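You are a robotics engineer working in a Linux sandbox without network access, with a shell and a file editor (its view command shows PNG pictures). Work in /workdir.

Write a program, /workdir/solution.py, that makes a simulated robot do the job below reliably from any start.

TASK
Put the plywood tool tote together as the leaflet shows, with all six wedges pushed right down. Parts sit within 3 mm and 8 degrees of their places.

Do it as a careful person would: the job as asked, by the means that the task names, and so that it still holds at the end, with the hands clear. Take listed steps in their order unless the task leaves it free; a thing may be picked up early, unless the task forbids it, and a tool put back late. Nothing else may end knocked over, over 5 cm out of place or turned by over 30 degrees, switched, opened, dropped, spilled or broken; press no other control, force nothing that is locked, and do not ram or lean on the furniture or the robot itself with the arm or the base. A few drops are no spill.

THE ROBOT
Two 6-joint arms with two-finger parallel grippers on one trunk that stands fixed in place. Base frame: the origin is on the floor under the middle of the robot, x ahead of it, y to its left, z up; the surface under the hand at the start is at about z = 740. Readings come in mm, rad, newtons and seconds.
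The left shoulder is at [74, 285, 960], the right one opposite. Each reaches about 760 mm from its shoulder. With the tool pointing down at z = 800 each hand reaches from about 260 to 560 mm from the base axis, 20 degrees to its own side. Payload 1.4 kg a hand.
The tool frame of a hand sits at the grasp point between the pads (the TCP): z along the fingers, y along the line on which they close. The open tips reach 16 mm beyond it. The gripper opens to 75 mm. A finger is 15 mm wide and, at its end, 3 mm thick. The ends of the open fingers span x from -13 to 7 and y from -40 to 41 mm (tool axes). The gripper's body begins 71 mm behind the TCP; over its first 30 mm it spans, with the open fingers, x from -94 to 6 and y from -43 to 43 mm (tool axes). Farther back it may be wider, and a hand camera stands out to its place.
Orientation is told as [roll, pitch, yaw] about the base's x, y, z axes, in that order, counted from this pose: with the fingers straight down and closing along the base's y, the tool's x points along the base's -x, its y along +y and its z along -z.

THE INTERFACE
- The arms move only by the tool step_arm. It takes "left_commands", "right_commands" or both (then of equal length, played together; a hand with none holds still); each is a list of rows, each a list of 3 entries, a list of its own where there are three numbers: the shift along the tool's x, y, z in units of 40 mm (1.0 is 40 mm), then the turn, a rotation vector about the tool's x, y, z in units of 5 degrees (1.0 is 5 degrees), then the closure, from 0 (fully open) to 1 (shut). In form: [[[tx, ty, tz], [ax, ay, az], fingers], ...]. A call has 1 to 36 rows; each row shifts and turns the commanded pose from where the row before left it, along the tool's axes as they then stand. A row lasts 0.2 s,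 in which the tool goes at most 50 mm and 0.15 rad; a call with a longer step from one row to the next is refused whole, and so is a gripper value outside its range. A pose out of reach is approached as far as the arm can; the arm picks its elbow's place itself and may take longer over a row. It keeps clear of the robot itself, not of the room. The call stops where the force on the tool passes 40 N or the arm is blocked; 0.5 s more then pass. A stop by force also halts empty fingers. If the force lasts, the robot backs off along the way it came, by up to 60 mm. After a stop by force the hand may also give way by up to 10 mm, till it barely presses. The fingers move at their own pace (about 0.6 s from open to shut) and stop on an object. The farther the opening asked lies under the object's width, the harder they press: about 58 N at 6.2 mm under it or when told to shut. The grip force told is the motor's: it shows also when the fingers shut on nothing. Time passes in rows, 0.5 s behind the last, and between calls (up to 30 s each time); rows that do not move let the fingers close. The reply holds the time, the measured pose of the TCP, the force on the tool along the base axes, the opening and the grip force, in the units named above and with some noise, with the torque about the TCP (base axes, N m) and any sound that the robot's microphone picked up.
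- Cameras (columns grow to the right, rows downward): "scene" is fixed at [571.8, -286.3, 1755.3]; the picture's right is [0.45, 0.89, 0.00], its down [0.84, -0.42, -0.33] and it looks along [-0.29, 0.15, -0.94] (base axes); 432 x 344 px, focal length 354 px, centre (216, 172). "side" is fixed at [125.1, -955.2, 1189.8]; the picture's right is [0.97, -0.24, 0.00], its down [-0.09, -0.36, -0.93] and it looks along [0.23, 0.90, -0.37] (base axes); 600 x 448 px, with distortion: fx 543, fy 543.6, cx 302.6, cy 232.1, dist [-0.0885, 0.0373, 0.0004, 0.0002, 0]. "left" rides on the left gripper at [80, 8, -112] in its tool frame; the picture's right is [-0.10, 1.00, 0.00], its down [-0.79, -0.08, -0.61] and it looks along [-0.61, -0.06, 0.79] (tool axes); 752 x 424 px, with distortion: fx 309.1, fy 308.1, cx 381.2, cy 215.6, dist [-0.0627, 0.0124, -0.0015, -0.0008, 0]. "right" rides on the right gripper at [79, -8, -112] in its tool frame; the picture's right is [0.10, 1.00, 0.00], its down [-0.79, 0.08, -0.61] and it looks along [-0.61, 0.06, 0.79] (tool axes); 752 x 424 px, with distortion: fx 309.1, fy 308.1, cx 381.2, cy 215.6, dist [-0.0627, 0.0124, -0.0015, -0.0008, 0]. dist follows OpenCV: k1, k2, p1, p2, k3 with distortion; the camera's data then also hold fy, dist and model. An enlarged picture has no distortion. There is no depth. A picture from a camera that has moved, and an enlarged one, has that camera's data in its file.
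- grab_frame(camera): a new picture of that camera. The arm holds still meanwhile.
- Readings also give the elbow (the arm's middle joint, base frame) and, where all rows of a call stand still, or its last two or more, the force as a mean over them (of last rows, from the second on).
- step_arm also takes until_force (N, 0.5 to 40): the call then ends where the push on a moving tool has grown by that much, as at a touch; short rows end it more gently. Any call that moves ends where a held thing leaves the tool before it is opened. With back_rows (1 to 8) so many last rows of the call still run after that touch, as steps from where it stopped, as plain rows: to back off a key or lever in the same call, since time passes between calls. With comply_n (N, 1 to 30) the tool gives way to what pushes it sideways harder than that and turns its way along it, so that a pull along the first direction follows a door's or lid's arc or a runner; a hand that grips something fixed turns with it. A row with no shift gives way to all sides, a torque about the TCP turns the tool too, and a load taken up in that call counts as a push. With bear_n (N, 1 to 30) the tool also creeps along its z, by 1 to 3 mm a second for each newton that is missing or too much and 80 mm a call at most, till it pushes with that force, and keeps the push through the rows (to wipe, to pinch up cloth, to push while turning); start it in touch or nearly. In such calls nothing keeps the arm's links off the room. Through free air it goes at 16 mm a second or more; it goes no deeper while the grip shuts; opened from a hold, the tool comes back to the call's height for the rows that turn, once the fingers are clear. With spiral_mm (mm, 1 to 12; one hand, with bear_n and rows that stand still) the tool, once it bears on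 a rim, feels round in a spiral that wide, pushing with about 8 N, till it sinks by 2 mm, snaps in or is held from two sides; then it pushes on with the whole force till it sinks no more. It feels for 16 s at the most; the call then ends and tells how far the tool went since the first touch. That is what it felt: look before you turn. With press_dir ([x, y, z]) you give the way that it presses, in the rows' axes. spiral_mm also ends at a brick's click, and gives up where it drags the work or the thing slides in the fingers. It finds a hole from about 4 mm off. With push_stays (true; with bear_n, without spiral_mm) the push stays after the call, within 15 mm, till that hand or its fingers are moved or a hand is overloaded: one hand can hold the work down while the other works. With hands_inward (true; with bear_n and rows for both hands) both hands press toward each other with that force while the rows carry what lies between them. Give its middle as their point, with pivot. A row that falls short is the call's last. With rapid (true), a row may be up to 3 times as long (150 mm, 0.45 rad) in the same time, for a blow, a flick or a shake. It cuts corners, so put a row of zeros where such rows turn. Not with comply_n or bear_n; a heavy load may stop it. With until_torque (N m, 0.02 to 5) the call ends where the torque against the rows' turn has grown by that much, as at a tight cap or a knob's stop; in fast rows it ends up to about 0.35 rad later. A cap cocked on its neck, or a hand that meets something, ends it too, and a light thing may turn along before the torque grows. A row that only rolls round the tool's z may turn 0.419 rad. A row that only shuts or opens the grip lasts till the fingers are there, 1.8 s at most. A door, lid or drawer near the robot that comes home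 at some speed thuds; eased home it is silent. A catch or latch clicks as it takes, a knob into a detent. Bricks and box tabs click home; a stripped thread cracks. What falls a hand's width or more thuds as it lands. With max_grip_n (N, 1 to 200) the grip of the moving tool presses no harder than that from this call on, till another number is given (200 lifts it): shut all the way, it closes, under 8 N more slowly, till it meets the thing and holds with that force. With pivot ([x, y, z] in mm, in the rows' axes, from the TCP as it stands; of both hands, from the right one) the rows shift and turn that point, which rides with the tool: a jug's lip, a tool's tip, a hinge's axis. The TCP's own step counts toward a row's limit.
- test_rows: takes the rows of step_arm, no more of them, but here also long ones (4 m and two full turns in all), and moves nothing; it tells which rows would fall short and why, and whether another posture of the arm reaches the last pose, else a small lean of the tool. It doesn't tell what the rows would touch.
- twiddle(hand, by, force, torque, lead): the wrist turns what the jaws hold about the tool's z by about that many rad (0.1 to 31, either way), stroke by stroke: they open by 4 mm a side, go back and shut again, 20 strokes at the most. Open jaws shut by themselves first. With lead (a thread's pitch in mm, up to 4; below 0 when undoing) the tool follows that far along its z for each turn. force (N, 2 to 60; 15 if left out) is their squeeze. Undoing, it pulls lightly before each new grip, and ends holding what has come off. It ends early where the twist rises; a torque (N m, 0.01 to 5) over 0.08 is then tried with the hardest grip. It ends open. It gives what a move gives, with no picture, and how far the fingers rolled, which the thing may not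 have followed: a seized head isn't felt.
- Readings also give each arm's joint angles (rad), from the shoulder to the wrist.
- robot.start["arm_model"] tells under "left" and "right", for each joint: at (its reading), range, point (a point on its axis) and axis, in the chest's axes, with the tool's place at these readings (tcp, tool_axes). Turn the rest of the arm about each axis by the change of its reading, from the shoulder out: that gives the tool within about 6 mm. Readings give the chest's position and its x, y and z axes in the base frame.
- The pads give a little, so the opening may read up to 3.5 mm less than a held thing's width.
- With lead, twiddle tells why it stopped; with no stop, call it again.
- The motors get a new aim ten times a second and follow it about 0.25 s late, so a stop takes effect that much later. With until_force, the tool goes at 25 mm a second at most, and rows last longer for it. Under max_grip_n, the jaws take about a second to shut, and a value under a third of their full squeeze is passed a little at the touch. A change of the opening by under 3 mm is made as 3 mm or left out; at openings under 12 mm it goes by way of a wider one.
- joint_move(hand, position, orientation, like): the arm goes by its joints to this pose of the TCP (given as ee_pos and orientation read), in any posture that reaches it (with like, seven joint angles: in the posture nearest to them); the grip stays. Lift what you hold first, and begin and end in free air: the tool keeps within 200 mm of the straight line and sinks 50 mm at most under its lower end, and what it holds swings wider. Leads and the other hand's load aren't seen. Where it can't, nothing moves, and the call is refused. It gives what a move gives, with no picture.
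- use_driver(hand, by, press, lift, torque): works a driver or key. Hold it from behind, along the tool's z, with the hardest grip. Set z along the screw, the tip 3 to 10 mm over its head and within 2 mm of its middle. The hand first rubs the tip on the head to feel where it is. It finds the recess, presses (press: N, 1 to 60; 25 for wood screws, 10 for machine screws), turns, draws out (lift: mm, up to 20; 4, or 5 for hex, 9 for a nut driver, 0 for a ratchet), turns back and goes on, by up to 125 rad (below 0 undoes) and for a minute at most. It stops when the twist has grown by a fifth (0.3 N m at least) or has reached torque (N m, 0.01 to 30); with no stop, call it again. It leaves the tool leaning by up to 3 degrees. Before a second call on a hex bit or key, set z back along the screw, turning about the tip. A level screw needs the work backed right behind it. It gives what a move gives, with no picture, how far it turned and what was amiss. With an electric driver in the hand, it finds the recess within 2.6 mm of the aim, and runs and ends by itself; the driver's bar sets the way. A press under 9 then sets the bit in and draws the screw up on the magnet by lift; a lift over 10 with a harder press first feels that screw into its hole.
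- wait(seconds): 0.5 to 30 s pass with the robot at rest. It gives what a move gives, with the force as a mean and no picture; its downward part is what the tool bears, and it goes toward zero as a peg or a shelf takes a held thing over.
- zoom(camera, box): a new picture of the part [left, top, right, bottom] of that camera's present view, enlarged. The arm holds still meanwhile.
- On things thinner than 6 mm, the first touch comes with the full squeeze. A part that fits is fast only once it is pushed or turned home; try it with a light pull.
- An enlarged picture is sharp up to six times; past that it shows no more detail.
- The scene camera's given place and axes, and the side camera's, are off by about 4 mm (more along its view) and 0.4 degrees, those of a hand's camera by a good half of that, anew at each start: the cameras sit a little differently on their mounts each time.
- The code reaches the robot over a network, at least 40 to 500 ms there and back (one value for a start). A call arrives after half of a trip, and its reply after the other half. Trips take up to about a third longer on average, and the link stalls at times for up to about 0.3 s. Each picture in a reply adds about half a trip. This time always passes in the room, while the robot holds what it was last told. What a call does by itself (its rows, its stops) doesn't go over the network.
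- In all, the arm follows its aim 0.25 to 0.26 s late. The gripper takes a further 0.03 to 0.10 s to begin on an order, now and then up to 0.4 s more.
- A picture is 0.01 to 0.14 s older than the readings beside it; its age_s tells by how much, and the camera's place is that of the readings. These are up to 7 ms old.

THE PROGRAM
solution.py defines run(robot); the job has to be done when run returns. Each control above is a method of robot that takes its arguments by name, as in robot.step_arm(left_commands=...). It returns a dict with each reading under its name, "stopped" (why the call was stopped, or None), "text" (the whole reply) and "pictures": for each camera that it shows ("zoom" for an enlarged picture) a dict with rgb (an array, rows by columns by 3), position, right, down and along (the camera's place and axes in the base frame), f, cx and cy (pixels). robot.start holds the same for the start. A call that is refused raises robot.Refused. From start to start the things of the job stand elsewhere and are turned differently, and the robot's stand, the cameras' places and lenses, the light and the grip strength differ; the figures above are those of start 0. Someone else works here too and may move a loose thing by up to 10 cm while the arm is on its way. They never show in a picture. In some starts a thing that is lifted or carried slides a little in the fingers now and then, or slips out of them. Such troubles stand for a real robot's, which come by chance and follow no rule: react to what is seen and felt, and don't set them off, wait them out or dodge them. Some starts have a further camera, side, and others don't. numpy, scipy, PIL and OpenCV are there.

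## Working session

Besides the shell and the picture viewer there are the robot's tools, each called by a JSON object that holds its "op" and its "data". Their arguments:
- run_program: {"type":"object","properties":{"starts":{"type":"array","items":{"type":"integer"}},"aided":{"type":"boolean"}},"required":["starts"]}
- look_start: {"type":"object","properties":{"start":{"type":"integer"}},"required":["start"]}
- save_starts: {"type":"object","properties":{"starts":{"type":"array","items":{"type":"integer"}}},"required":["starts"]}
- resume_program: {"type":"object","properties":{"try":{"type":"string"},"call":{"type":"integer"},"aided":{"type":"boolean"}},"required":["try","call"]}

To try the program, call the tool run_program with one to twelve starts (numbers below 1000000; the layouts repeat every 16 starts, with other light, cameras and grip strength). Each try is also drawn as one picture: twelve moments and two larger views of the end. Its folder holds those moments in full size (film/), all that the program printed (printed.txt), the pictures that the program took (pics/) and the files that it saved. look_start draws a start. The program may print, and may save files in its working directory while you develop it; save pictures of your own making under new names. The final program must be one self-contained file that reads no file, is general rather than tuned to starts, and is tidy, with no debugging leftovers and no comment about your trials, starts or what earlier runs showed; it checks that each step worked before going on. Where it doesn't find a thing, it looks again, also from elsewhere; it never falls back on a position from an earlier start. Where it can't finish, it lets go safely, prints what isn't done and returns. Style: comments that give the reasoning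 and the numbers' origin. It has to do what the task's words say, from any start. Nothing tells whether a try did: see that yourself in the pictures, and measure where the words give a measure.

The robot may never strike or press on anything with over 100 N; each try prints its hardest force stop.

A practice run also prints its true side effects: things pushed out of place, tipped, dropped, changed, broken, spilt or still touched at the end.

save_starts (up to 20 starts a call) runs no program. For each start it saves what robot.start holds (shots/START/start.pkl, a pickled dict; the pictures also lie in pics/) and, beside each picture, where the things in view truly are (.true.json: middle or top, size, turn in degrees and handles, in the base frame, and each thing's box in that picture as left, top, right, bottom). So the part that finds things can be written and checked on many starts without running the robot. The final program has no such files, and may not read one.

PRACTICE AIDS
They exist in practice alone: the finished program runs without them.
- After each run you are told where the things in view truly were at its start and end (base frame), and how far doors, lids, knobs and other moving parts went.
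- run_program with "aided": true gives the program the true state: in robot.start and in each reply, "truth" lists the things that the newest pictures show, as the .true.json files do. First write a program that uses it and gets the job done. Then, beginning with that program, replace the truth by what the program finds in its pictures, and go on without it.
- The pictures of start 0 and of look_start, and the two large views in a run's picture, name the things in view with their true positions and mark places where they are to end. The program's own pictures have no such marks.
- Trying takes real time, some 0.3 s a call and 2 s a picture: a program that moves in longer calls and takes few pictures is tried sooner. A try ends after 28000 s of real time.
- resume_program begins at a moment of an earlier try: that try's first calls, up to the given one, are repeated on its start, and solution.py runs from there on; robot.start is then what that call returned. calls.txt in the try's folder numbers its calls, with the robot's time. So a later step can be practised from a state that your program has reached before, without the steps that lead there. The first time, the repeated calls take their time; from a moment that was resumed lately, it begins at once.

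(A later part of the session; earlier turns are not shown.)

```bash
cd /workdir; cat src/f_find.py src/g_bench.py
```

```text
# ---------------------------------------------------------------------------
# Finding things whose place is not known
# ---------------------------------------------------------------------------

GRID = 3.0          # mm between the places tried
TURNS = 12          # directions into which edges are sorted


def edge_maps(picture, xs, ys, z):
    """How much each grid point of the level plane z looks like an edge, for each direction of its normal."""
    points = np.stack(list(np.meshgrid(xs, ys, indexing="ij")) + [np.full((len(xs), len(ys)), z)], -1)
    pixels, depth = picture.project(points)
    shown = picture.within(pixels, depth, 3)
    cell = GRID * picture.f[0] / np.median(depth[shown]) if shown.any() else 1.0
    flat = picture.sample(cv2.GaussianBlur(picture.tones, (0, 0), max(0.3 * cell, 0.1)), pixels)
    gx, gy = np.gradient(flat, axis=(0, 1))
    xx, xy, yy = (gx * gx).sum(2), (gx * gy).sum(2), (gy * gy).sum(2)
    maps = []
    for angle in np.arange(TURNS) * np.pi / TURNS:
        c, s = np.cos(angle), np.sin(angle)
        across = c * c * xx + 2 * c * s * xy + s * s * yy
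        like = (across / (across + 0.04 ** 2) * (across / (xx + yy + 1e-9)) ** 4 * shown).astype(np.float32)
        like = cv2.dilate(like, np.ones((3, 3), np.uint8))
        # An edge counts for less where there are many, as on the leaflet.
        maps.append(np.round(100 * (like - cv2.blur(like, (13, 13)))).astype(np.int16))
    return maps


def likely_places(picture, members, area, turn=2 * np.pi, keep=3):
    """The best poses on the table, within area (x0, x1, y0, y1), for shapes at poses relative to one another."""
    bodies = [Body("", shape, T) for shape, T in members]
    rows = []
    for body in bodies:
        T, e = body.T, body.shape.edge
        e = np.hstack([apply(T, e[:, :3])] + [e[:, k:k + 3] @ T[:3, :3].T for k in (3, 6, 9)])
        rows.append(e[(np.abs(e[:, 5]) < 0.01) & (np.maximum(e[:, 8], e[:, 11]) > 0.4)])
    rows = np.vstack(rows)
    rows = rows[unhidden(3000 * Z, rows[:, :3], bodies)]
    levels, counts = np.unique(rows[:, 2].round(), return_counts=True)
    levels = levels[counts >= 0.04 * len(rows)]
    rows = rows[np.isin(rows[:, 2].round(), levels)]
    rows = rows[np.random.default_rng(0).permutation(len(rows))[:110]]
    rim = int(norm(rows[:, :2], axis=1).max() / GRID) + 2
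    xs, ys = (np.arange(a - rim * GRID, b + rim * GRID, GRID) for a, b in (area[:2], area[2:]))
    maps = {z: edge_maps(picture, xs, ys, TABLE + z) for z in levels}
    nx, ny = len(xs) - 2 * rim, len(ys) - 2 * rim
    best, best_yaw = np.full((nx, ny), -10 ** 4, np.int16), np.zeros((nx, ny))
    for yaw in np.arange(0, turn, 2 * GRID / (rim * GRID)):
        R = rot(Z * yaw)
        cells = np.round(rows[:, :3] @ R[:2].T / GRID).astype(int) + rim
        bins = np.round((np.arctan2(rows[:, 4], rows[:, 3]) + yaw + np.pi / 2) / np.pi * TURNS).astype(int) % TURNS
        total = np.zeros((nx, ny), np.int16)
        for (i, j), k, z in zip(cells, bins, rows[:, 2].round()):
            total += maps[z][k][i:i + nx, j:j + ny]
        best_yaw[total > best] = yaw
        best = np.maximum(best, total)
    places = []
    for _ in range(keep):
        i, j = np.unravel_index(best.argmax(), best.shape)
        places.append(flat_pose(xs[i + rim], ys[j + rim], TABLE, best_yaw[i, j]))
        best[max(i - 3, 0):i + 4, max(j - 3, 0):j + 4] = -10 ** 4
    return places


def redness(picture):
    """From -1 to 1: how far each pixel has the wedges' reddish brown rather than the table's tan."""
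    r, g, b = cv2.split(np.log(cv2.GaussianBlur(picture.rgb.astype(np.float32), (0, 0), 1.0) + 6))
    # Light and shade move a colour along one line of these two ratios; the wedges lie 0.12 to 0.22 off it.
    off = (r - g) - 0.5 * (g - b)
    return np.clip((off - picture.camera.tan - 0.08) / 0.04, -1, 1)


def usual_tan(picture):
    r, g, b = cv2.split(np.log(cv2.GaussianBlur(picture.rgb.astype(np.float32), (0, 0), 1.0) + 6))
    return np.median(((r - g) - 0.5 * (g - b))[(r - g > 0.15) & (g - b > 0.15)])


def silhouette(picture, T, scale=1.0):
    """A wedge at T as a small mask, with the pixel of its upper left corner."""
    hulls = [picture.project(apply(T, solid))[0] * scale for solid in WEDGE.solids]
    corner = np.vstack(hulls).min(0).astype(int)
    mask = np.zeros(np.minimum(np.vstack(hulls).max(0).astype(int) - corner + 2, 2000)[::-1], np.uint8)
    for hull in hulls:
        cv2.fillConvexPoly(mask, cv2.convexHull(((hull - corner) * 16).astype(np.int32)), 1, shift=4)
    return mask, corner


def covered(picture, poses):
    """Which pixels wedges at these poses cover."""
    mask = np.zeros(picture.size[::-1], np.uint8)
    for T in poses:
        for solid in WEDGE.solids:
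            pixels, depth = picture.project(apply(T, solid))
            if depth.min() > 25:
                cv2.fillConvexPoly(mask, cv2.convexHull((pixels * 16).astype(np.int32)), 1, shift=4)
    return mask


def on_ray(picture, pixel, z):
    eye, ray = picture.camera.T[:3, 3], picture.rays([pixel])[0]
    return eye + ray * (z - eye[2]) / min(ray[2], -1e-3)


# A loose wedge stands on its tip or lies on a wide or a narrow face: the turn, and the height of its frame.
WEDGE_LIES = [(np.eye(3), SHANK), (rot(Y * np.pi / 2), 6.0), (rot(X * np.pi / 2), 8.0)]


def wedge_guesses(picture, evidence, pixel, level):
    """For each way to lie on the level, the two poses near the pixel that cover most of the evidence."""
    scale = min(1.0, 1.5 * norm(on_ray(picture, pixel, level) - picture.camera.T[:3, 3]) / picture.f[0])
    reach = 70
    corner = (np.asarray(pixel) * scale).astype(int) - reach
    patch = cv2.warpAffine(cv2.GaussianBlur(evidence, (0, 0), 0.4 / scale),
                           np.array([[scale, 0, -corner[0]], [0, scale, -corner[1]]]), (2 * reach, 2 * reach))
    guesses = []
    for k, (R, height) in list(enumerate(WEDGE_LIES))[int(level > TABLE):]:     # one that fell there won't stand
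        rated = []
        for yaw in np.arange(0, 360 if k else 180, 10) * DEG:
            mask, at = silhouette(picture, pose(on_ray(picture, pixel, level + height), rot(Z * yaw) @ R), scale)
            if max(mask.shape) < 2 * reach:
                _, gain, _, place = cv2.minMaxLoc(cv2.matchTemplate(patch, mask.astype(np.float32), cv2.TM_CCORR))
                origin = on_ray(picture, pixel + (corner + place - at) / scale, level + height)
                rated.append((gain, yaw, pose(origin, rot(Z * yaw) @ R)))
        rated.sort(key=lambda r: -r[0])
        others = [r for r in rated if abs(np.sin((r[1] - rated[0][1]) / (2 if k else 1))) > 0.4]
        guesses += [r[2] for r in rated[:1] + others[:1]]
    return guesses


def leaflet_edge(picture, near, hiders):
    """The pose of the leaflet's lower edge: the line behind the point near where white paper begins."""
    rgb = cv2.blur(picture.rgb.astype(np.float32), (2, 2)) + 6
    paper = (np.log(rgb[..., 0] / rgb[..., 2]) < 0.3) * np.clip(rgb.min(2) / np.percentile(rgb.min(2), 97), 0, 1)
    along, back = np.meshgrid(np.arange(-520, 521, 8.0), np.arange(0, 330, 3.0))
    best = (0, None)
    for yaw in np.arange(-24, 25, 1.5) * DEG:
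        frame = flat_pose(near[0], near[1], TABLE, yaw)
        points = apply(frame, np.stack([back, along, 0 * back], -1))
        pixels, depth = picture.project(points)
        seen = picture.within(pixels, depth) & unhidden(picture.camera.T[:3, 3], points.reshape(-1, 3), hiders).reshape(back.shape)
        white = picture.sample(paper.astype(np.float32), pixels) * seen
        # Paper behind the line and none before it, over the leaflet's 420 mm.
        step = cv2.filter2D(white, -1, np.outer([-1] * 6 + [0] + [1, 1, 1, 0.5, 0.3, 0.2], np.ones(53)), borderType=cv2.BORDER_CONSTANT)
        i, j = np.unravel_index(step.argmax(), step.shape)
        best = max(best, (step[i, j] / 212, frame @ pose((back[i, j], along[i, j], 0))), key=lambda b: b[0])
    return best[1] if best[0] > 0.15 else None


# ---------------------------------------------------------------------------
# The bench: what is known to be on it, looking at it, and moving over it
# ---------------------------------------------------------------------------

def clearance(centres, radii, bodies, most=30.0):
    """The room, up to most, between each ball (poses, balls) and the table or any of the bodies."""
    points, radii = centres.reshape(-1, 3), np.tile(radii, len(centres))
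    room = np.minimum(points[:, 2] - TABLE - radii, most)
    low, high = points.min(0) - most - radii.max(), points.max(0) + most + radii.max()
    for body in bodies:
        T, shape = body.T, body.shape
        middle = apply(T, shape.middle)
        if norm(middle - np.clip(middle, low, high)) < shape.radius:
            local = apply(inv(T), points)
            near = np.maximum(shape.low - local, local - shape.high).max(1) - radii < most
            if near.any():
                room[near] = np.minimum(room[near], shape.distance(local[near]) - radii[near])
    return room.reshape(centres.shape[:2])


def travel_time(a, b):
    """A rough measure, in rad, of the way between angles."""
    return (np.abs(a - b) * (1.5, 1.5, 1.2, 1, 1, 1)).max(-1)


class Bench:
    def __init__(self, robot):
        start = robot.start
        self.robot = robot
        self.arms = left, right = Arm(robot, "left"), Arm(robot, "right")
        left.other, right.other = right, left
        self.scene = Body("scene", None, camera_pose(start["pictures"]["scene"]))
        self.lenses = {name: lens_of(start["pictures"][name]) for name in ("scene", "left", "right")}
        self.trunk = Body("trunk", TRUNK, pose(start["chest position"]), margin=5)
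        for camera in (self.scene, left.camera, right.camera):
            camera.tan = usual_tan(Picture(start["pictures"][camera.name], camera))
        self.things = []
        self.random = np.random.default_rng(0)

    # Looking

    def hiders(self):
        return self.things + [self.trunk] + self.arms[0].bodies + self.arms[1].bodies

    def zoom_box(self, camera, points, margin):
        """The part of the camera's picture that holds the points with margin mm around them."""
        whole = Picture(self.lenses[camera.name], camera)
        pixels, depth = whole.project(np.atleast_2d(points))
        low, high = pixels.min(0), pixels.max(0)
        share = ((high - low + 2 * margin * whole.f / max(depth.min(), 50)) / whole.size).max()
        half = np.clip(share, 1 / 6, 1) * whole.size / 2        # a picture is sharp up to six times
        middle = np.clip((low + high) / 2, half, whole.size - half)
        return np.r_[middle - half, middle + half].round()

    def picture(self, camera, points=None, margin=30):
        if points is None:
            return Picture(self.robot.grab_frame(camera=camera.name)["pictures"][camera.name], camera)
        box = self.zoom_box(camera, points, margin).astype(int).tolist()
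        return Picture(self.robot.zoom(camera=camera.name, box=box)["pictures"]["zoom"], camera)

    def imagined(self, camera, points=None, margin=30):
        lens = self.lenses[camera.name]
        if points is not None:
            box = self.zoom_box(camera, points, margin)
            times = lens["size"][0] / (box[2] - box[0])
            lens = {"f": lens["f"] * times, "cx": (lens["cx"] - box[0]) * times, "cy": (lens["cy"] - box[1]) * times,
                    "size": lens["size"]}
        return Picture(lens, camera)

    def in_view(self, pictures):
        return [thing for thing in self.things if thing.shape is not LEAFLET and any(
            p.within(*p.project(apply(thing.T, thing.shape.outline))).sum() > 3 for p in pictures)]

    def fit(self, pictures, free=None, tries=2, firm=False):
        """Fits the hands, the things on the table and the free bodies to the pictures. The things on
        the table are a little loose even where nothing has moved them. With firm, only the free bodies move."""
        shown = self.in_view(pictures)
        if not shown:
            raise Trouble("nothing known is in view")
        roots = [t for t in self.things if t.parent is None and any(s.rides_on(t) for s in shown)]
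        arms = [a for a in self.arms if any(p.camera is a.camera for p in pictures) or a.held in shown]
        roots, arms = ([], []) if firm else (roots, arms)
        bases = {t: on_table(t.slack, t.slack / 2) for t in roots}
        bases.update({**{a.hand: a.looseness() for a in arms}, **(free or {})})
        fit = Fit(pictures, shown, self.hiders(), bases, tries)
        for arm in arms:
            span = fit.spans[fit.free.index(arm.hand)]
            arm.learn(bases[arm.hand], fit.z[span], fit.spread[span, span])
        return fit

    # Moving

    def obstacles(self, arm, but=(), other=True):
        bodies = [t for t in self.things if t is not arm.held and t not in but] + [self.trunk]
        return bodies + arm.other.bodies if other else [b for b in bodies if b is not arm.other.held]

    def room(self, arm, q, bodies, opening=None):
        """The least room round the arm and what it holds, at each of the angles q."""
        centres, radii = arm.balls(q, arm.opening if opening is None else opening)
        return clearance(centres, radii, bodies).min(1)

    def raised(self, arm, q, height):
        """Angles that have the hand so much higher, drawn in as far as that needs."""
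        T = forward(q, arm.foot)[0]
        inward = unit((arm.foot - T[:3, 3]) * (1, 1, 0))
        tried = inverse(np.array([shifted(T, height * Z + back * inward) for back in range(0, 200, 20)]), arm.foot)
        good = spare(tried) > min(spare(q), 5 * DEG) - DEG
        return tried[good.argmax()] if good.any() else q

    def route(self, arm, goal, bodies):
        """Corners of a way by the joints that keeps 20 mm clear, or gains room from where it begins
        and ends. The straight way is tried first, then ever higher ones, then detours."""
        def is_clear(corners):
            path = np.vstack([arm.q] + [np.linspace(a, b, int(travel_time(a, b) / (2.5 * DEG)) + 2)[1:]
                                        for a, b in zip([arm.q] + corners, corners)])
            gone = np.r_[0, np.cumsum(travel_time(path[1:], path[:-1]))]
            room = self.room(arm, path, bodies)
            return (room >= np.minimum(np.minimum(room[0] + 60 * gone, room[-1] + 60 * (gone[-1] - gone)), 20) - 1).all()

        if is_clear([goal]):
            return [goal]
        ways = [[self.raised(arm, arm.q, a), self.raised(arm, goal, b)]
                for a, b in itertools.product((0, 50, 110, 190), repeat=2)][1:]
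        detours = [[a, np.clip((a + b) / 2 + self.random.normal(0, (0.35, 0.4, 0.3, 0.4, 0.4, 0.5)),
                               LOWEST + 0.1, HIGHEST - 0.1), b] for a, b in ways for _ in range(12)]
        for options in (ways, [d for d in detours if spare(d[1]) > 0]):
            for corners in sorted(options, key=lambda c: travel_time(np.array([arm.q] + c), np.array(c + [goal])).sum()):
                if is_clear(corners + [goal]):
                    return corners + [goal]
        return None

    def travel(self, arm, goal, unseen=()):
        """Takes the arm to the angles, after sending the other away if that is in the way."""
        bodies = self.obstacles(arm) + list(unseen)
        corners = self.room(arm, goal, arm.other.bodies)[0] > 20 and self.route(arm, goal, bodies)
        if not corners and not arm.other.busy:
            self.park(arm.other)
            corners = self.route(arm, goal, bodies)
        if not corners:
            raise Trouble(f"the {arm.side} arm has no free way")
        stopped = arm.follow(corners)
        if stopped:
            raise Trouble(stopped)

    def park(self, arm, swing=15):
        """Draws the arm in with the fingers down, 280 mm over the table, swung so far to its own side."""
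        goal = np.array([arm.sign * swing, -20, 105, 85, 0, 0]) * DEG
        if travel_time(arm.q, goal) > 4 * DEG:
            corners = self.route(arm, goal, self.obstacles(arm))
            if not corners:
                raise Trouble(f"the {arm.side} arm has no free way")
            arm.follow(corners)

    def viewpoints(self, arm, point, near, far, lowest):
        """Angles at which the hand's camera has the point in the free part of its picture."""
        count = 6000
        low, high = (-np.pi, lowest * DEG, -np.pi, -20 * DEG, -22 * DEG), (np.pi, np.pi / 2, np.pi, 0, 22 * DEG)
        azimuth, height, spin, tip, pan = self.random.uniform(low, high, (count, 5)).T
        toward = Rotation.from_euler("ZYZ", np.c_[azimuth, np.pi / 2 + height, spin])
        T = np.tile(np.eye(4), (count, 1, 1))
        T[:, :3, :3] = (toward * Rotation.from_euler("XY", np.c_[tip, pan])).as_matrix()
        T[:, :3, 3] = point - toward.apply(Z) * self.random.uniform(near, far, (count, 1))
        q = arm.reach(T @ inv(arm.camera.local))
        return q[spare(q) > 10 * DEG]

    def best_of(self, arm, options, is_free, cost, count=30):
        """Of the first options that are free, taken by their nearness, the one whose cost
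        is least while the arm is imagined there."""
        way = travel_time(options, arm.q)
        order = np.argsort(way + self.random.uniform(0, 1.5, len(way)))
        best, rated = (np.inf, None), 0
        for chunk in np.array_split(order[:1200], 40):
            for k in chunk[is_free(options[chunk])] if len(chunk) and rated < count else []:
                arm.show(options[k])
                best = min(best, (cost() + 0.15 * way[k], k), key=lambda b: b[0])
                rated += 1
        arm.show(arm.q, arm.aim - arm.q)
        return None if best[1] is None else options[best[1]]

    def go_and_see(self, arm, points, near, far, lowest=45, unknown=0):
        """Brings the hand's camera to where it sees most of the points. Things not found yet may be so high."""
        def missed():
            view = self.imagined(arm.camera)
            seen = view.within(*view.project(points), 15) & unhidden(arm.camera.T[:3, 3], points, self.hiders())
            return 4 * (1 - seen.mean())

        if arm.opening < 75 and not arm.held:
            arm.set_opening(75)
        unseen = [Body("", Shape([box(150, 900, -700, 700, TABLE - 50, TABLE + unknown)]))] if unknown else []
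        bodies = self.obstacles(arm, other=arm.other.busy) + unseen
        q = self.best_of(arm, self.viewpoints(arm, points.mean(0), near, far, lowest),
                         lambda qs: self.room(arm, qs, bodies) > 25, missed, 60)
        if q is None:
            raise Trouble(f"the {arm.side} camera can't get a view")
        self.travel(arm, q, unseen)
        return self.picture(arm.camera)
```

```bash
cd /workdir; cat src/h_survey.py src/i_plan.py
```

```text
# ---------------------------------------------------------------------------
# Taking stock of the bench
# ---------------------------------------------------------------------------

WORK_AREA = np.array([165, 760, -620, 620])     # what the arms can reach of the table
HOLDER_SLOTS = {END: 55.0, SIDE: 0.0, DIVIDER: -55.0}


def corners_of(bodies):
    return np.vstack([apply(b.T, b.shape.corners) for b in bodies])


def around(point, reach):
    """The part of the work area within reach of the point."""
    area = np.repeat(point[:2], 2) + reach * np.array([-1, 1, -1, 1])
    return np.clip(area, np.repeat(WORK_AREA[::2], 2), np.repeat(WORK_AREA[1::2], 2))


class Survey(Bench):
    def of(self, shape):
        return [thing for thing in self.things if thing.shape is shape]

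    def overview(self):
        for arm in self.arms:
            if not arm.busy:
                self.park(arm, 105)
        return self.picture(self.scene)

    def hand_view(self, arm, points, near=260, unknown=0):
        """A picture of the points by the hand's camera, with the hand's pose put right by it."""
        picture = self.go_and_see(arm, points, near, near + 80, 50, unknown)
        if self.in_view([picture]):
            self.fit([picture], tries=3)
        return picture

    def hand_views(self, area, unknown):
        """Pictures by the hands' cameras that together cover the area, from its middle outward."""
        spots = [np.linspace(a, b, 2 * int((b - a) / 300) + 3)[1::2] for a, b in (area[:2], area[2:])]
        middle = area.reshape(2, 2).mean(1)
        for x, y in sorted(itertools.product(*spots), key=lambda spot: norm(spot - middle)):
            points = np.array([(x + a, y + b, TABLE) for a in (-100, 0, 100) for b in (-100, 0, 100)])
            for arm in sorted(self.arms, key=lambda a: -a.sign * y):
                try:
                    if not arm.held:
                        yield self.hand_view(arm, points, 340, unknown)
                        break
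                except Trouble:
                    pass

    def spot(self, picture, group, area, turn=2 * np.pi):
        """Looks for a group of bodies, the first of which carries the others, in the picture."""
        root, before = group[0], group[0].T
        lie = inv(flat_pose(*before[:2, 3], TABLE, heading(before)))
        members = [(body.shape, lie @ body.T) for body in group]
        self.things += [body for body in group if body not in self.things]
        for place in likely_places(picture, members, area, turn, 4):
            root.T = place @ members[0][1]
            zoom = self.picture(picture.camera, corners_of(group), 40)
            if root in self.in_view([zoom]):
                fit = self.fit([zoom], {root: on_table(8, 3)}, 3, firm=True)
                if fit.agrees(group, 60, 0.55):
                    self.fit([zoom], {root: on_table(2, 1)})
                    return zoom
        root.T = before
        self.things = [thing for thing in self.things if thing not in group]
        return None

    def survey(self):
        for arm in self.arms:
            # The open fingers, always in view, show how the camera sits on the hand.
            picture = Picture(self.robot.start["pictures"][arm.side], arm.camera)
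            Fit([picture], arm.fingers, arm.fingers, {arm.camera: loose(2.3, 0.23)})
        overview = self.overview()
        self.floor, self.block, self.rest = Body("floor", FLOOR), Body("block", BLOCK), Body("rest", REST)
        self.bar = Body("bar", BAR, pose(27 * Z), self.rest)
        wanted = [([self.floor], WORK_AREA, np.pi), ([self.block], WORK_AREA, np.pi), ([self.rest, self.bar], WORK_AREA, np.pi)]
        for half in ((60, 620), (-620, -60)):
            holder = Body("holder", HOLDER)
            panels = [Body(name, shape, pose((0, y, 9)), holder)
                      for name, (shape, y) in zip(("end", "side", "divider"), HOLDER_SLOTS.items())]
            wanted.append(([holder] + panels, np.r_[WORK_AREA[:2], half], 2 * np.pi))
        for group, _, _ in wanted:
            group[0].T = pose(TABLE * Z)
        zooms = [zoom for zoom in (self.spot(overview, *want) for want in wanted) if zoom]
        if not zooms:
            raise Trouble("none of the parts is to be seen")
        roots = [thing for thing in self.things if thing.parent is None]
        self.fit(zooms, {self.scene: loose((4, 4, 6), 0.4), **{root: on_table(6, 1) for root in roots}})
        behind = max(thing.T[0, 3] for thing in roots if thing.shape is not HOLDER)
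        edge = leaflet_edge(overview, (behind, np.mean([root.T[1, 3] for root in roots])), self.hiders())
        self.things += [Body("leaflet", LEAFLET, edge)] if edge is not None else []
        for group, area, turn in wanted:
            if group[0] not in self.things and not any(self.spot(p, group, area, turn) for p in self.hand_views(area, 165)):
                raise Trouble(f"the {group[0].name} is not to be seen")
        if self.floor.T[1, 0] < 0:      # from here on the floor's x points to the robot's left
            self.floor.T = self.floor.T @ HALF_TURN
        stretch = np.array([(x, y, 20) for x in np.linspace(-200, 200, 9) for y in (-60, 0, 60)])
        stretch = apply(self.block.T, stretch)
        self.spot_wedges(self.picture(self.scene, stretch, 10))
        for arm in self.arms:
            self.spot_wedges(self.hand_view(arm, stretch[arm.sign * (stretch[:, 1] - stretch[:, 1].mean()) > -60], unknown=50))
        self.find_wedges(self.block.T[:3, 3])

    # Wedges

    def find_wedges(self, near):
        """Looks on, first round the point near, till all six wedges are known."""
        def views():
            yield self.overview()
            yield from self.hand_views(around(near, 140), 50)
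            yield from self.hand_views(WORK_AREA, 50)

        pictures = views()
        while len(self.of(WEDGE)) < 6:
            picture = next(pictures, None)
            if picture is None:
                raise Trouble("a wedge is not to be found")
            self.spot_wedges(picture)

    def unexplained(self, picture):
        """The picture's redness, but for the wedges that are known."""
        known = covered(picture, [wedge.T for wedge in self.of(WEDGE)])
        return redness(picture) * (1 - cv2.dilate(known, np.ones((5, 5), np.uint8)))

    def spot_wedges(self, picture):
        """Takes a close look at each red patch of the picture and adds the wedges that it finds."""
        tried = np.zeros(picture.size[::-1], np.uint8)
        eye, leaflets = picture.camera.T[:3, 3], self.of(LEAFLET)
        while len(self.of(WEDGE)) < 6:
            red = cv2.morphologyEx((self.unexplained(picture) > 0.3).astype(np.uint8), cv2.MORPH_OPEN, np.ones((2, 2)))
            patches = []
            for k, (*_, size) in enumerate((found := cv2.connectedComponentsWithStats(red * (1 - tried)))[2][1:], 1):
                point = on_ray(picture, found[3][k], TABLE + 25)
                area = size * (norm(point - eye) / picture.f[0]) ** 2       # a head's top has 192 square mm
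                if (80 < area < 5000 and (np.abs(around(point, 0)[::2] - point[:2]) < 25).all()
                        and unhidden(eye, point[None], leaflets + [self.trunk])[0]):
                    patches.append((min(area, 300), k))
            if not patches:
                return
            patch = (found[1] == max(patches)[1]).astype(np.uint8)
            pixel = cv2.minMaxLoc(cv2.distanceTransform(patch, cv2.DIST_L2, 3))[3]
            wedge = self.identify(picture.camera, on_ray(picture, pixel, TABLE + 25))
            tried |= cv2.circle(patch * (wedge is None), pixel, 2, 1, -1).astype(np.uint8)

    def identify(self, camera, point):
        """Adds the wedge that the camera sees toward the point, if a close picture shows clearly how it lies."""
        picture = self.picture(camera, point, 45)
        eye, pixel = camera.T[:3, 3], picture.project(point)[0]
        evidence = self.unexplained(picture)
        # Where something stands before the place, a lack of red says nothing.
        grid = np.mgrid[0:picture.size[1]:4, 0:picture.size[0]:4]
        rays = picture.rays(grid[::-1].reshape(2, -1).T)
        free = unhidden(eye, eye + rays / norm(rays, axis=1)[:, None] * norm(point - eye), self.hiders())
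        free = cv2.resize(free.reshape(grid.shape[1:]).astype(np.float32), tuple(picture.size.tolist()))
        evidence = np.maximum(evidence, -free)
        hole = loose((0.8, 0.6, 0), (1.5, 1.5, 4), self.block.T)
        guesses = [(T, self.block, hole) for T in self.free_holes()
                   if norm(cross(apply(T, 13 * Z) - eye, unit(point - eye))) < 45]
        for level in TABLE + np.array([0, 9, 28, DECK_Z]):
            if self.bears(on_ray(picture, pixel, level + 8), level, 25):
                guesses += [(T, None, on_table(1.5, 6)) for T in wedge_guesses(picture, evidence, pixel, level)
                            if self.bears(apply(T, 8 * Z), level, 2) and self.is_vacant(T)]
        best = (0, None)
        for T, parent, play in guesses:
            wedge = Body("wedge", WEDGE, T)
            fit = Fit([picture], [wedge], self.hiders() + [wedge], {wedge: play}, 1)
            mask = covered(picture, [wedge.T]) > 0
            gain = evidence[mask].sum() * (norm(point - eye) / picture.f[0]) ** 2
            clear = fit.agrees([wedge], 22, 0.5) and evidence[mask].sum() > 0.5 * np.abs(evidence[mask]).sum()
            # Being in a hole explains the same patch with fewer free numbers.
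            rating = gain + 15 * fit.score + 100 * bool(parent)
            if rating > best[0]:
                wedge.ride_on(parent)
                best = (rating, wedge if clear and gain > 120 else None)
        if best[1]:
            self.things.append(best[1])
        return best[1]

    def free_holes(self):
        holes = [self.block.T @ pose((x, 0, 28)) for x in BLOCK_HOLES]
        return [T for T in holes if all(norm(wedge.T[:3, 3] - T[:3, 3]) > 10 for wedge in self.of(WEDGE))]

    def bears(self, point, level, reach):
        """Whether there is a surface at that level within reach of the point."""
        under = np.array([(*point[:2], level - 2)]) + reach * np.array([(0, 0, 0), X, -X, Y, -Y])
        return level == TABLE or any(((t.shape.distance(apply(inv(t.T), under)) < 0) &
                                      (t.shape.distance(apply(inv(t.T), under + 4 * Z)) > 0)).any() for t in self.things)

    def is_vacant(self, T):
        return clearance(apply(shifted(T, 3 * Z), WEDGE.outline)[None], np.zeros(len(WEDGE.outline)), self.things).min() > -3


# ---------------------------------------------------------------------------
# Choosing a hand and a grasp
# ---------------------------------------------------------------------------

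GRASP = np.dtype([("T", float, (4, 4)), ("width", float), ("cost", float)])     # T: the hand in the part's frame


def pinches(shape, tips, axis, width, leans, cost, down=-Z):
    """Grasps that close along axis with the fingertips at one of the tips, turned about that axis
    by leans (degrees) from the direction down. Those are left out where the part is in the hand's way."""
    grasps = []
    for tip, lean, y in itertools.product(np.array(tips, float), leans, (axis, -axis)):
        z = rot(axis * lean * DEG) @ down
        grasps.append((pose(tip - FINGERTIP * z, np.c_[cross(y, z), y, z]), width, cost(tip, lean)))
    grasps = np.array(grasps, GRASP)
    centres, radii = hand_balls(width + 2.0, len(grasps))
    room = shape.distance(carried(grasps["T"], centres).reshape(-1, 3)).reshape(len(grasps), -1) - 1.2 * radii
    return grasps[room.min(1) > 0.5]


def upright(tip, lean):
    return tip[2] / 60 + abs(tip[0]) / 60 + abs(lean) / 100


# The fingertips touch first, so they are put near the line of the push that seats the part.
GRASPS = {
    END: pinches(END, [(0, 0, z) for z in (70, 85, 100)], Y, 9, range(-50, 51, 10), upright),
    SIDE: pinches(SIDE, [(x, 0, z) for x in (-60, 0, 60) for z in (22, 32)], Y, 9, range(-60, 61, 10), upright),
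    DIVIDER: pinches(DIVIDER, [(0, 0, 22), (0, 0, 32)], Y, 9, range(-60, 61, 10), upright),
    # Far out the hand can only point outward; it then holds the bar by two opposite edges.
    BAR: np.concatenate([pinches(BAR, [(x, 0, 0) + roll @ (-6 * Z * bool(a) - 2 * Z) for x in (-124, 124)], roll @ Y,
                                 20 * roll[1, 1] + 16 * abs(roll[1, 2]), range(-60, 61, 10),
                                 lambda tip, lean: abs(lean) / 100 + bool(a), roll @ -Z)
                         for a in (0, -25, 25, -35, 35, -45, 45) for roll in [rot(X * a * DEG)]]),
    WEDGE: np.concatenate([pinches(WEDGE, [(x, 0, z) for x in (-2, 0, 2) for z in (10, 16)], Y, 16, range(-100, 101, 5),
                                   lambda tip, lean: tip[2] / 30 + abs(tip[0]) / 10),
                           pinches(WEDGE, [(0, 0, 10), (0, 0, 16)], X, 12, range(-100, 101, 5), lambda tip, lean: tip[2] / 30)])}
GAPE = 16.0     # how much wider than the part the fingers come and go
# A part may go in askew, which gains 4 mm of reach a degree, and be let go before it binds.
# For each shape: the height that it turns about, and pairs of degrees and mm left to go.
ASKEW = {WEDGE: (-5, [(4, 0), (7, 6), (10, 10)]), SIDE: (50, [(2, 0), (5, 14), (9, 19)]), BAR: (0, [(4, 0)])}


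class Seat:
    """Where a part belongs on a body, and the straight way (in that body's axes, depth mm long) by which it gets there."""

    def __init__(self, name, shape, on, local, way, depth, left=0.0, cost=0.0):
        self.name, self.shape, self.on, self.local, self.way, self.depth = name, shape, on, local, way, depth
        self.left, self.cost = left, cost

    def direction(self):
        return self.on.T[:3, :3] @ self.way

    def at(self, short=0.0):
        return shifted(self.on.T @ self.local, -short * self.direction())

    def ways(self):
        """The seat with the part either way round, straight and, on the tote, askew."""
        height, tilts = ASKEW.get(self.shape, (0, [])) if self.on.shape is FLOOR else (0, [])
        outward = -np.sign(self.on.T[0, 1]) * X     # turning about this swings the part's foot away from the robot
        ways = []
        for degrees, left in [(0, 0)] + tilts:
            T = twisted(self.local, np.r_[0, 0, 0, -outward * degrees * DEG], apply(self.local, height * Z))
            ways += [Seat(self.name, self.shape, self.on, T @ turn, rot(-outward * degrees * DEG) @ self.way, self.depth,
                          left, degrees / 5 + 0.5 * bool(left)) for turn in (np.eye(4), HALF_TURN)]
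        return ways


class Planner(Survey):
    def strain(self, arm, hands, opening, bodies):
        """How ill each hand pose suits the arm: near 0 with room all round, infinite where it doesn't fit."""
        cost = np.full(len(hands), np.inf)
        q = arm.reach(hands)
        left = spare(q)
        able = left > 5 * DEG
        if able.any():
            centres, radii = arm.balls(q[able], np.broadcast_to(opening, len(hands))[able], load=False)
            # The fingertips are placed by sight; farther from them, errors of angle add up.
            need = 1.2 + 0.06 * norm(centres - carried(hands[able], FINGERTIP * Z[None]), axis=2)
            room = (clearance(centres, radii, bodies) - np.minimum(need, 14)).min(1)
            cost[able] = np.where(room > 0, np.exp(-np.abs(room) / 4), np.inf) + 1.5 * np.exp(-(left[able] / DEG - 5) / 10)
        return cost

    def rate(self, arm, stages, bodies):
        """The worst strain over the stages, each hand poses and openings."""
        worst = np.zeros(len(stages[0][0]))
        for hands, opening in stages:
            k = np.isfinite(worst)
            if k.any():
                worst[k] = np.maximum(worst[k], self.strain(arm, hands[k], np.broadcast_to(opening, len(k))[k], bodies))
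        return worst

    def rate_taking(self, arm, part, grasps):
        hands, wide = part.T @ grasps["T"], grasps["width"] + GAPE
        stages = [(hands @ pose(-back * Z), wide) for back in (0, 18, 40, 65)]
        stages += [(shifted(hands, up * Z), grasps["width"]) for up in (15, 30)]
        return self.rate(arm, stages, self.obstacles(arm, [part], other=False))

    def rate_seating(self, arm, part, seat, grasps):
        hands = seat.at(seat.left) @ grasps["T"]
        stages = [(hands @ pose(-back * Z), grasps["width"] + GAPE) for back in (0, 18, 40)]
        stages += [(seat.at(short) @ grasps["T"], grasps["width"]) for short in np.linspace(seat.left, seat.depth + 20, 4)[1:]]
        costs = self.rate(arm, stages, self.obstacles(arm, [part], other=False))
        if part.shape is BAR:       # it is pushed from its rear end
            costs[grasps["T"][:, 0, 3] * (seat.local[:3, 0] @ seat.way) > 0] = np.inf
        return 1.5 * costs + seat.cost

    def plan(self, parts, seats):
        """For each part and seat that one grip can join: cost, arm, grasp, and the way into the seat."""
        plans = {}
        grasps = GRASPS[seats[0].shape]
        for arm in self.arms:
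            taking = np.array([self.rate_taking(arm, part, grasps) for part in parts]) + grasps["cost"]
            able = np.isfinite(taking).any(0)
            for seat in seats if able.any() else []:
                for way in seat.ways():
                    if way.cost > 0 and all(plans.get((part, seat), (np.inf,))[0] < way.cost + 1.5 for part in parts):
                        break
                    costs = taking[:, able] + self.rate_seating(arm, parts[0], way, grasps[able])
                    for part, row in zip(parts, costs):
                        if row.min() < plans.get((part, seat), (np.inf,))[0]:
                            plans[part, seat] = (row.min(), arm, grasps[able][row.argmin()], way)
        return plans

    def hole_seats(self):
        return [Seat("hole", WEDGE, self.block, inv(self.block.T) @ T, -Z, SHANK) for T in self.free_holes()]

    def seats(self):
        """The leaflet's steps 2 to 7; within a step the order is free."""
        floor, across = self.floor, rot(Z * np.pi / 2)
        return [
            [Seat("end", END, floor, pose((s * END_X, 0, 0), across), -s * X, 38) for s in (1, -1)],
            [Seat("tenon wedge", WEDGE, floor, pose((s * HOLE_X, t * TENON_Y, DECK_Z)), -Z, SHANK) for s in (1, -1) for t in (1, -1)],
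            [Seat("side", SIDE, floor, pose((0, s * SIDE_Y, DECK_Z)), -Z, 54) for s in (-1, 1)],
            [Seat("divider", DIVIDER, floor, pose((s * DIVIDER_X, 0, 63), across), -Z, 27) for s in (1, -1)],
            [Seat("bar", BAR, floor, pose((0, 0, WINDOW_Z)), s * X, 247) for s in (1, -1)],
            [Seat("bar wedge", WEDGE, floor, pose((s * HOLE_X, 0, WINDOW_Z + 8)), -Z, SHANK) for s in (1, -1)]]
```

```bash
cd /workdir; cat dev/h.py dev/lib.py dev/t10.py dev/t11.py; cat mont.py tr.py; ls runs shots | head -100
```

```text
"""dev harness: records calls, saves overlays of fits, checkpoints"""
import lib,copyreg,traceback,io
from lib import *
_names={id(v):k for k,v in vars(lib).items() if isinstance(v,Shape)}
for i,s in enumerate(FINGERS): _names[id(s)]=f'FINGERS[{i}]'
for i,s in enumerate(LINKS): _names[id(s)]=f'LINKS[{i}]'
def _shape(n): return eval(n,vars(lib))
copyreg.pickle(Shape,lambda s:(_shape,(_names[id(s)],)))
def _shape_name(s): return _names.get(id(s))
def _none(): return None
class Spy:
    def __init__(s,robot):
        s.robot=robot;s.start=robot.start;s.Refused=robot.Refused;s.n=0;s.time=robot.start['time'];s.last=robot.start;s.truth=robot.start.get('truth');s.log=[];s.worst=0
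    def __reduce__(s): return (_none,())
    def __getattr__(s,name):
        f=getattr(s.robot,name)
        def call(**k):
            s.n+=1
            r=f(**k);s.time=r.get('time',s.time)
            if 'left_ee_pos' in r: s.last=r
            if r.get('truth') is not None and r.get('pictures'): s.truth=r['truth']
            if r.get('stopped'): say('  !! stopped:',r['stopped'])
            t=r.get('text','')
            for line in t.splitlines():
                if 'sound' in line.lower() or 'hear' in line.lower(): say('  !! ',line[:150])
            s.log.append((s.n,name,k,{a:b for a,b in r.items() if a not in('pictures','truth')}))
            return r
        return call
spy=None;LOG=None;OV=True;count=[0]
def say(*a):
    LOG.write(f'[{spy.n:4d} {spy.time:6.1f}] '+' '.join(str(x) for x in a)+'\n');LOG.flush()
lib.say=say
_fit=Bench.fit
def fit(self,pictures,free=None,tries=2,**k):
    before={t:t.T for t in self.things+[a.hand for a in self.arms]};t0=time.process_time()
    pre=dumps((self,pictures,free,tries,k)) if OV=='keep' else None
    f=_fit(self,pictures,free,tries,**k)
    count[0]+=1;tag=f'{spy.n:04d}_{count[0]%10}'
    txt=[]
    for b in f.free:
        if b in before:
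            d=difference(b.T,before[b])
            if (free and b in free) or 'hand' in b.name or norm(d[:3])>1: txt.append(f'{b.name}:{d[:3].round(1).tolist()}{(d[3:]/DEG).round(1).tolist()}'.replace(' ',''))
    sup=' '.join(f'{b.name[:5]}{f.seen(b)[0]}/{f.seen(b)[1]:.2f}' for b in f.shown if f.seen(b)[0]>8)
    say(f'  fit {tag} {"+".join(p.camera.name for p in pictures)} {time.process_time()-t0:.1f}s',' '.join(txt),'|',sup)
    if OV:
        ims=[overlay(f,i) for i in range(len(pictures))]
        h=max(i.shape[0] for i in ims)
        cv2.imwrite(f'o{tag}.jpg',np.hstack([np.pad(i,((0,h-i.shape[0]),(0,0),(0,0))) for i in ims])[...,::-1],[1,88])
        if pre: open(f'f{tag}.pkl','wb').write(pre)
    return f
Bench.fit=fit
def _pic(camera,rgb,f,centre,dist,size):
    d={'f':f[0],'fy':f[1],'cx':centre[0]+.5,'cy':centre[1]+.5,'dist':dist,'size':size}
    if rgb is not None: d['rgb']=cv2.imdecode(rgb,1)
    return Picture(d,camera)
copyreg.pickle(Picture,lambda p:(_pic,(p.camera,None if p.rgb is None else cv2.imencode('.png',p.rgb)[1],p.f,p.centre,p.dist,p.size)))
def dumps(x): return pickle.dumps(x)
def keep(name,x): open(name+'.pkl','wb').write(dumps(x))
def load(path): return pickle.load(open(path,'rb'))
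def attach(job,robot):
    job.robot=robot
    for a in job.arms: a.robot=robot
def begin(robot):
    global spy,LOG
    spy=Spy(robot);LOG=open('log.txt','w');return spy
def offline():
    global spy,LOG,OV
    class S: n=0;time=0
    spy=S();LOG=sys.stdout;OV=False
_picture=Bench.picture
PICS=[]
def picture(self,*a,**k):
    p=_picture(self,*a,**k)
    if OV=='keep': keep(f'p{spy.n:04d}',(self,p,a,k))
    return p
Bench.picture=picture
def guarded(f):
    try: f()
    except Exception:
        say(traceback.format_exc());print(traceback.format_exc().strip().splitlines()[-1][:200])
    keep('calls',spy.log)
import glob,os,sys,pickle,time
_ns=globals()
for _f in sorted(glob.glob('/workdir/src/*.py')):
    exec(compile(open(_f).read(),_f,'exec'),_ns)
np.set_printoptions(precision=2,suppress=True,linewidth=200)
from PIL import Image
def cam_T(p):
    U,_,V=np.linalg.svd(np.array([p['right'],p['down'],p['along']]).T)
    return pose(p['position'],U@V)
def read_T(r,side): return pose(r[side+'_ee_pos'],Rotation.from_euler('xyz',r[side+'_orientation']).as_matrix()@TOOL_DOWN)
def overlay(fit,k=0,s=1.0,gamma=.75):
    pic=fit.pictures[k]
    im=cv2.resize((255*(pic.rgb/255.)**gamma).astype(np.uint8),None,fx=s,fy=s,interpolation=cv2.INTER_CUBIC)
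    pixels,normal,span,scale,J,owners,points=fit._points(pic)
    if len(pixels):
        fine=np.hypot(.5,.2*scale)
        pl,st=fit._peaks(pic,pixels,normal,span,3*fine+1)
        ok=(st*np.exp(-.5*(pl/1.5/fine[:,None])**2)).max(1)>.25
        for p,d,o in zip(pixels,span,ok):
            a=((p-d*.25+.5)*s-.5)*16;b=((p+d*.25+.5)*s-.5)*16
            cv2.line(im,tuple(int(v) for v in a),tuple(int(v) for v in b),(0,255,0) if o else (255,0,255),1,cv2.LINE_AA,4)
    return im
def sheet(ims,out,cols=2):
    h=max(i.shape[0] for i in ims);w=max(i.shape[1] for i in ims);rows=(len(ims)+cols-1)//cols
    M=np.zeros((h*rows,w*cols,3),np.uint8)
    for k,i in enumerate(ims): M[k//cols*h:k//cols*h+i.shape[0],k%cols*w:k%cols*w+i.shape[1]]=i
    Image.fromarray(M).save(out)
def truth_T(t):
    c=np.array(t['centre']);y=t['yaw']*DEG;n=t['name']
    if n=='handle bar': return flat_pose(*c,y)
    if n=='wedge':
        if t['tilt']<10: return flat_pose(c[0],c[1],c[2]-2.5,y)
        return None
    if 'holder' in n: y+=np.pi/2
    return flat_pose(c[0],c[1],t['foot_top_z'][0],y)
SH={'tote floor':FLOOR,'handle bar':BAR,'tote end':END,'tote side':SIDE,'tote divider':DIVIDER,'wedge':WEDGE,'wedge block':BLOCK}
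def truth_bodies(s):
    sys.path.insert(0,'/workdir');import json
    T={}
    for f in sorted(glob.glob(f'/workdir/shots/{s%16}/pics/*.true.json')):
        for t in json.load(open(f))['things']: T[(t['name'],tuple(t['centre']))]=t
    out=[]
    for t in T.values():
        if t['name'] in SH and truth_T(t) is not None:
            b=Body(t['name'],SH[t['name']],truth_T(t));out.append(b)
            if t['name']=='tote side': out.append(Body('holder',HOLDER,shifted(b.T,-9*Z)))
            if t['name']=='handle bar': out.append(Body('rest',REST,shifted(b.T,-27*Z)))
    return out
from h import *
offline()
def desc(plan,part):
    c,arm,g,seat=plan;T=seat.at()@g['T'];lean=np.arccos(-T[2,2])/DEG
    return f"{arm.side[0]} c{c:.1f} l{lean:.0f}{'up' if T[2,0]>0 else 'dn'} sp{spare(arm.reach(T))/DEG:.0f}"+(f" w{g['width']:.0f}" if part.shape is BAR else '')+(f" ASK{angle_between(seat.local[:3,2],Z)/DEG:.0f}" if seat.cost else '')
for s in [int(a) for a in sys.argv[1:]]:
    b=load(f'../runs/014_start{s}/survey.pkl');b.__class__=Planner;t0=time.time()
    for w in b.of(WEDGE):
        if w.T[2,3]>780: w.ride_on(b.block);w.T=min(b.free_holes(),key=lambda T:norm(T[:3,3]-w.T[:3,3]))
    out=[f'== {s} {b.floor.T[:2,3].round()} {round(heading(b.floor.T)/DEG)}']
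    done=[]
    for step in b.seats():
        todo=list(step);line=[]
        while todo:
            parts=[p for p in b.of(todo[0].shape) if p not in done]
            plans=b.plan(parts,todo)
            if not plans and todo[0].shape is WEDGE:
                loose_=[p for p in parts if p.parent is None]
                pl=b.plan(loose_,b.hole_seats()) if loose_ else {}
                if pl:
                    (part,seat),plan=min(pl.items(),key=lambda o:o[1][0]);line.append('[HOME '+desc(plan,part)+']');part.ride_on(b.block);part.T=seat.at();continue
            if not plans:
                seat=todo[0];part=parts[0]
                ok=[max(int(np.isfinite(b.rate_seating(a,part,w,GRASPS[seat.shape])).sum()) for w in seat.ways()) for a in b.arms]
                line.append(f'NONE {seat.local[:2,3]} seat{ok} '+str([(p.T[:3,3].round().astype(int).tolist(),int(np.abs(p.T[2,:3]).argmax()),[int(np.isfinite(b.rate_taking(a,p,GRASPS[p.shape])).sum()) for a in b.arms]) for p in parts]))
            else:
                n=min(len(todo),len(parts))
                best=min((sum(plans.get(k,(20,))[0] for k in zip(ps,todo)),i,ps) for i,ps in enumerate(itertools.permutations(parts,n))) if todo[0].shape is not BAR else None
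                keys=[k for k in zip(best[2],todo) if k in plans] if best else list(plans)
                part,seat=min(keys,key=lambda k:plans[k][0]);line.append(desc(plans[part,seat],part))
            part.ride_on(b.floor);part.T=seat.at();done.append(part);todo.remove(seat)
            if seat.shape is BAR: break
        out.append(f'  {step[0].name}: '+' | '.join(line))
    print('\n'.join(out),round(time.time()-t0),'s',flush=True)
from h import *
offline()
def why(b,arm,hand,opening,but):
    q=arm.reach(hand)
    if not np.isfinite(q).all(): return 'far'
    left=np.minimum(q-LOWEST,HIGHEST-q);txt=f'j{left.argmin()+1}:{left.min()/DEG:.0f} sp{spare(q)/DEG:.0f}'
    c,r=arm.balls(q,opening,False);need=np.minimum(1.2+.06*norm(c-apply(hand,16*Z),axis=2),14)
    best=(99,)
    for t in b.obstacles(arm,but,False)+[None]:
        room=(clearance(c,r,[t] if t else [])-need)[0]
        if room.min()<best[0]-1e-6: best=(float(round(room.min(),1)),t and t.name,apply(inv(hand),c[0,room.argmin()]).round().tolist())
    return txt+' '+str(best)
if __name__=='__main__':
  for s in [int(a) for a in sys.argv[1:]]:
    b=load(f'../runs/014_start{s}/survey.pkl');b.__class__=Planner
    S=b.seats()
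    for e,seat in zip(b.of(END),S[0]): e.T=seat.at()
    print('==',s,b.floor.T[:2,3].round(),round(heading(b.floor.T)/DEG))
    for seat in (S[1][1],S[1][3]):
        arm=b.arms[int(seat.local[0,3]<0)];sg=np.sign(seat.local[0,3]);print(arm.side,seat.at()[:3,3].round())
        for lean,y in ((10,1),(20,1),(30,1),(40,1),(50,1),(55,-1),(60,-1),(70,-1)):
            z=rot(Y*sg*lean*DEG)@-Z;yy=Y*y*sg;G=pose(np.array([0,0,10])-16*z,np.c_[cross(yy,z),yy,z]);T=seat.at()@G
            print('   ',lean,'up' if T[2,0]>0 else 'dn',why(b,arm,T,32,[]))
import sys
from PIL import Image, ImageDraw
def mont(files, out, cols=2, scale=1.0, label=True):
    ims=[Image.open(f).convert('RGB') for f in files]
    ims=[im.resize((int(im.width*scale),int(im.height*scale)),Image.LANCZOS) for im in ims]
    w=max(i.width for i in ims);h=max(i.height for i in ims)
    rows=(len(ims)+cols-1)//cols
    M=Image.new('RGB',(w*cols,h*rows))
    for k,im in enumerate(ims):
        if label: ImageDraw.Draw(im).text((3,3),files[k].split('/')[-1],fill=(0,255,0))
        M.paste(im,((k%cols)*w,(k//cols)*h))
    M.save(out)
if __name__=='__main__':
    mont(sys.argv[4:],sys.argv[1],int(sys.argv[2]),float(sys.argv[3]))
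import json,glob,pickle,numpy as np
def truth(s):
    T={}
    for f in sorted(glob.glob(f'shots/{s}/pics/*.true.json')):
        for t in json.load(open(f))['things']:
            T[(t['name'],tuple(t['centre']))]=t
    return list(T.values())
if __name__=='__main__':
  for s in range(16):
    st=pickle.load(open(f'shots/{s}/start.pkl','rb'))
    print('==',s,list(st['pictures']),st['left_ee_pos'],st['right_ee_pos'],st['chest position'],np.round(st['chest axes'],3).tolist())
    for t in sorted(truth(s),key=lambda t:t['name']):
        print('   ',t['name'],[int(c) for c in t['centre']],[int(c) for c in t['size']],int(t['yaw']),t['tilt'],{k:v for k,v in t.items() if k not in ('name','centre','size','yaw','tilt','box','foot_top_z')} or '')
runs:
002_start0
003_start0
004_start0
005_start0
006_start0
006_start4
006_start7
007_start0
008_start0
008_start1
009_start2
009_start3
010_start2
010_start3
011_start0
011_start3
012_start0
012_start3
013_start0
013_start15
014_start0
014_start1
014_start10
014_start12
014_start13
014_start14
014_start15
014_start2
014_start3
014_start4
014_start6
014_start8

shots:
0
1
10
11
12
13
14
15
2
3
4
5
6
7
8
9
```

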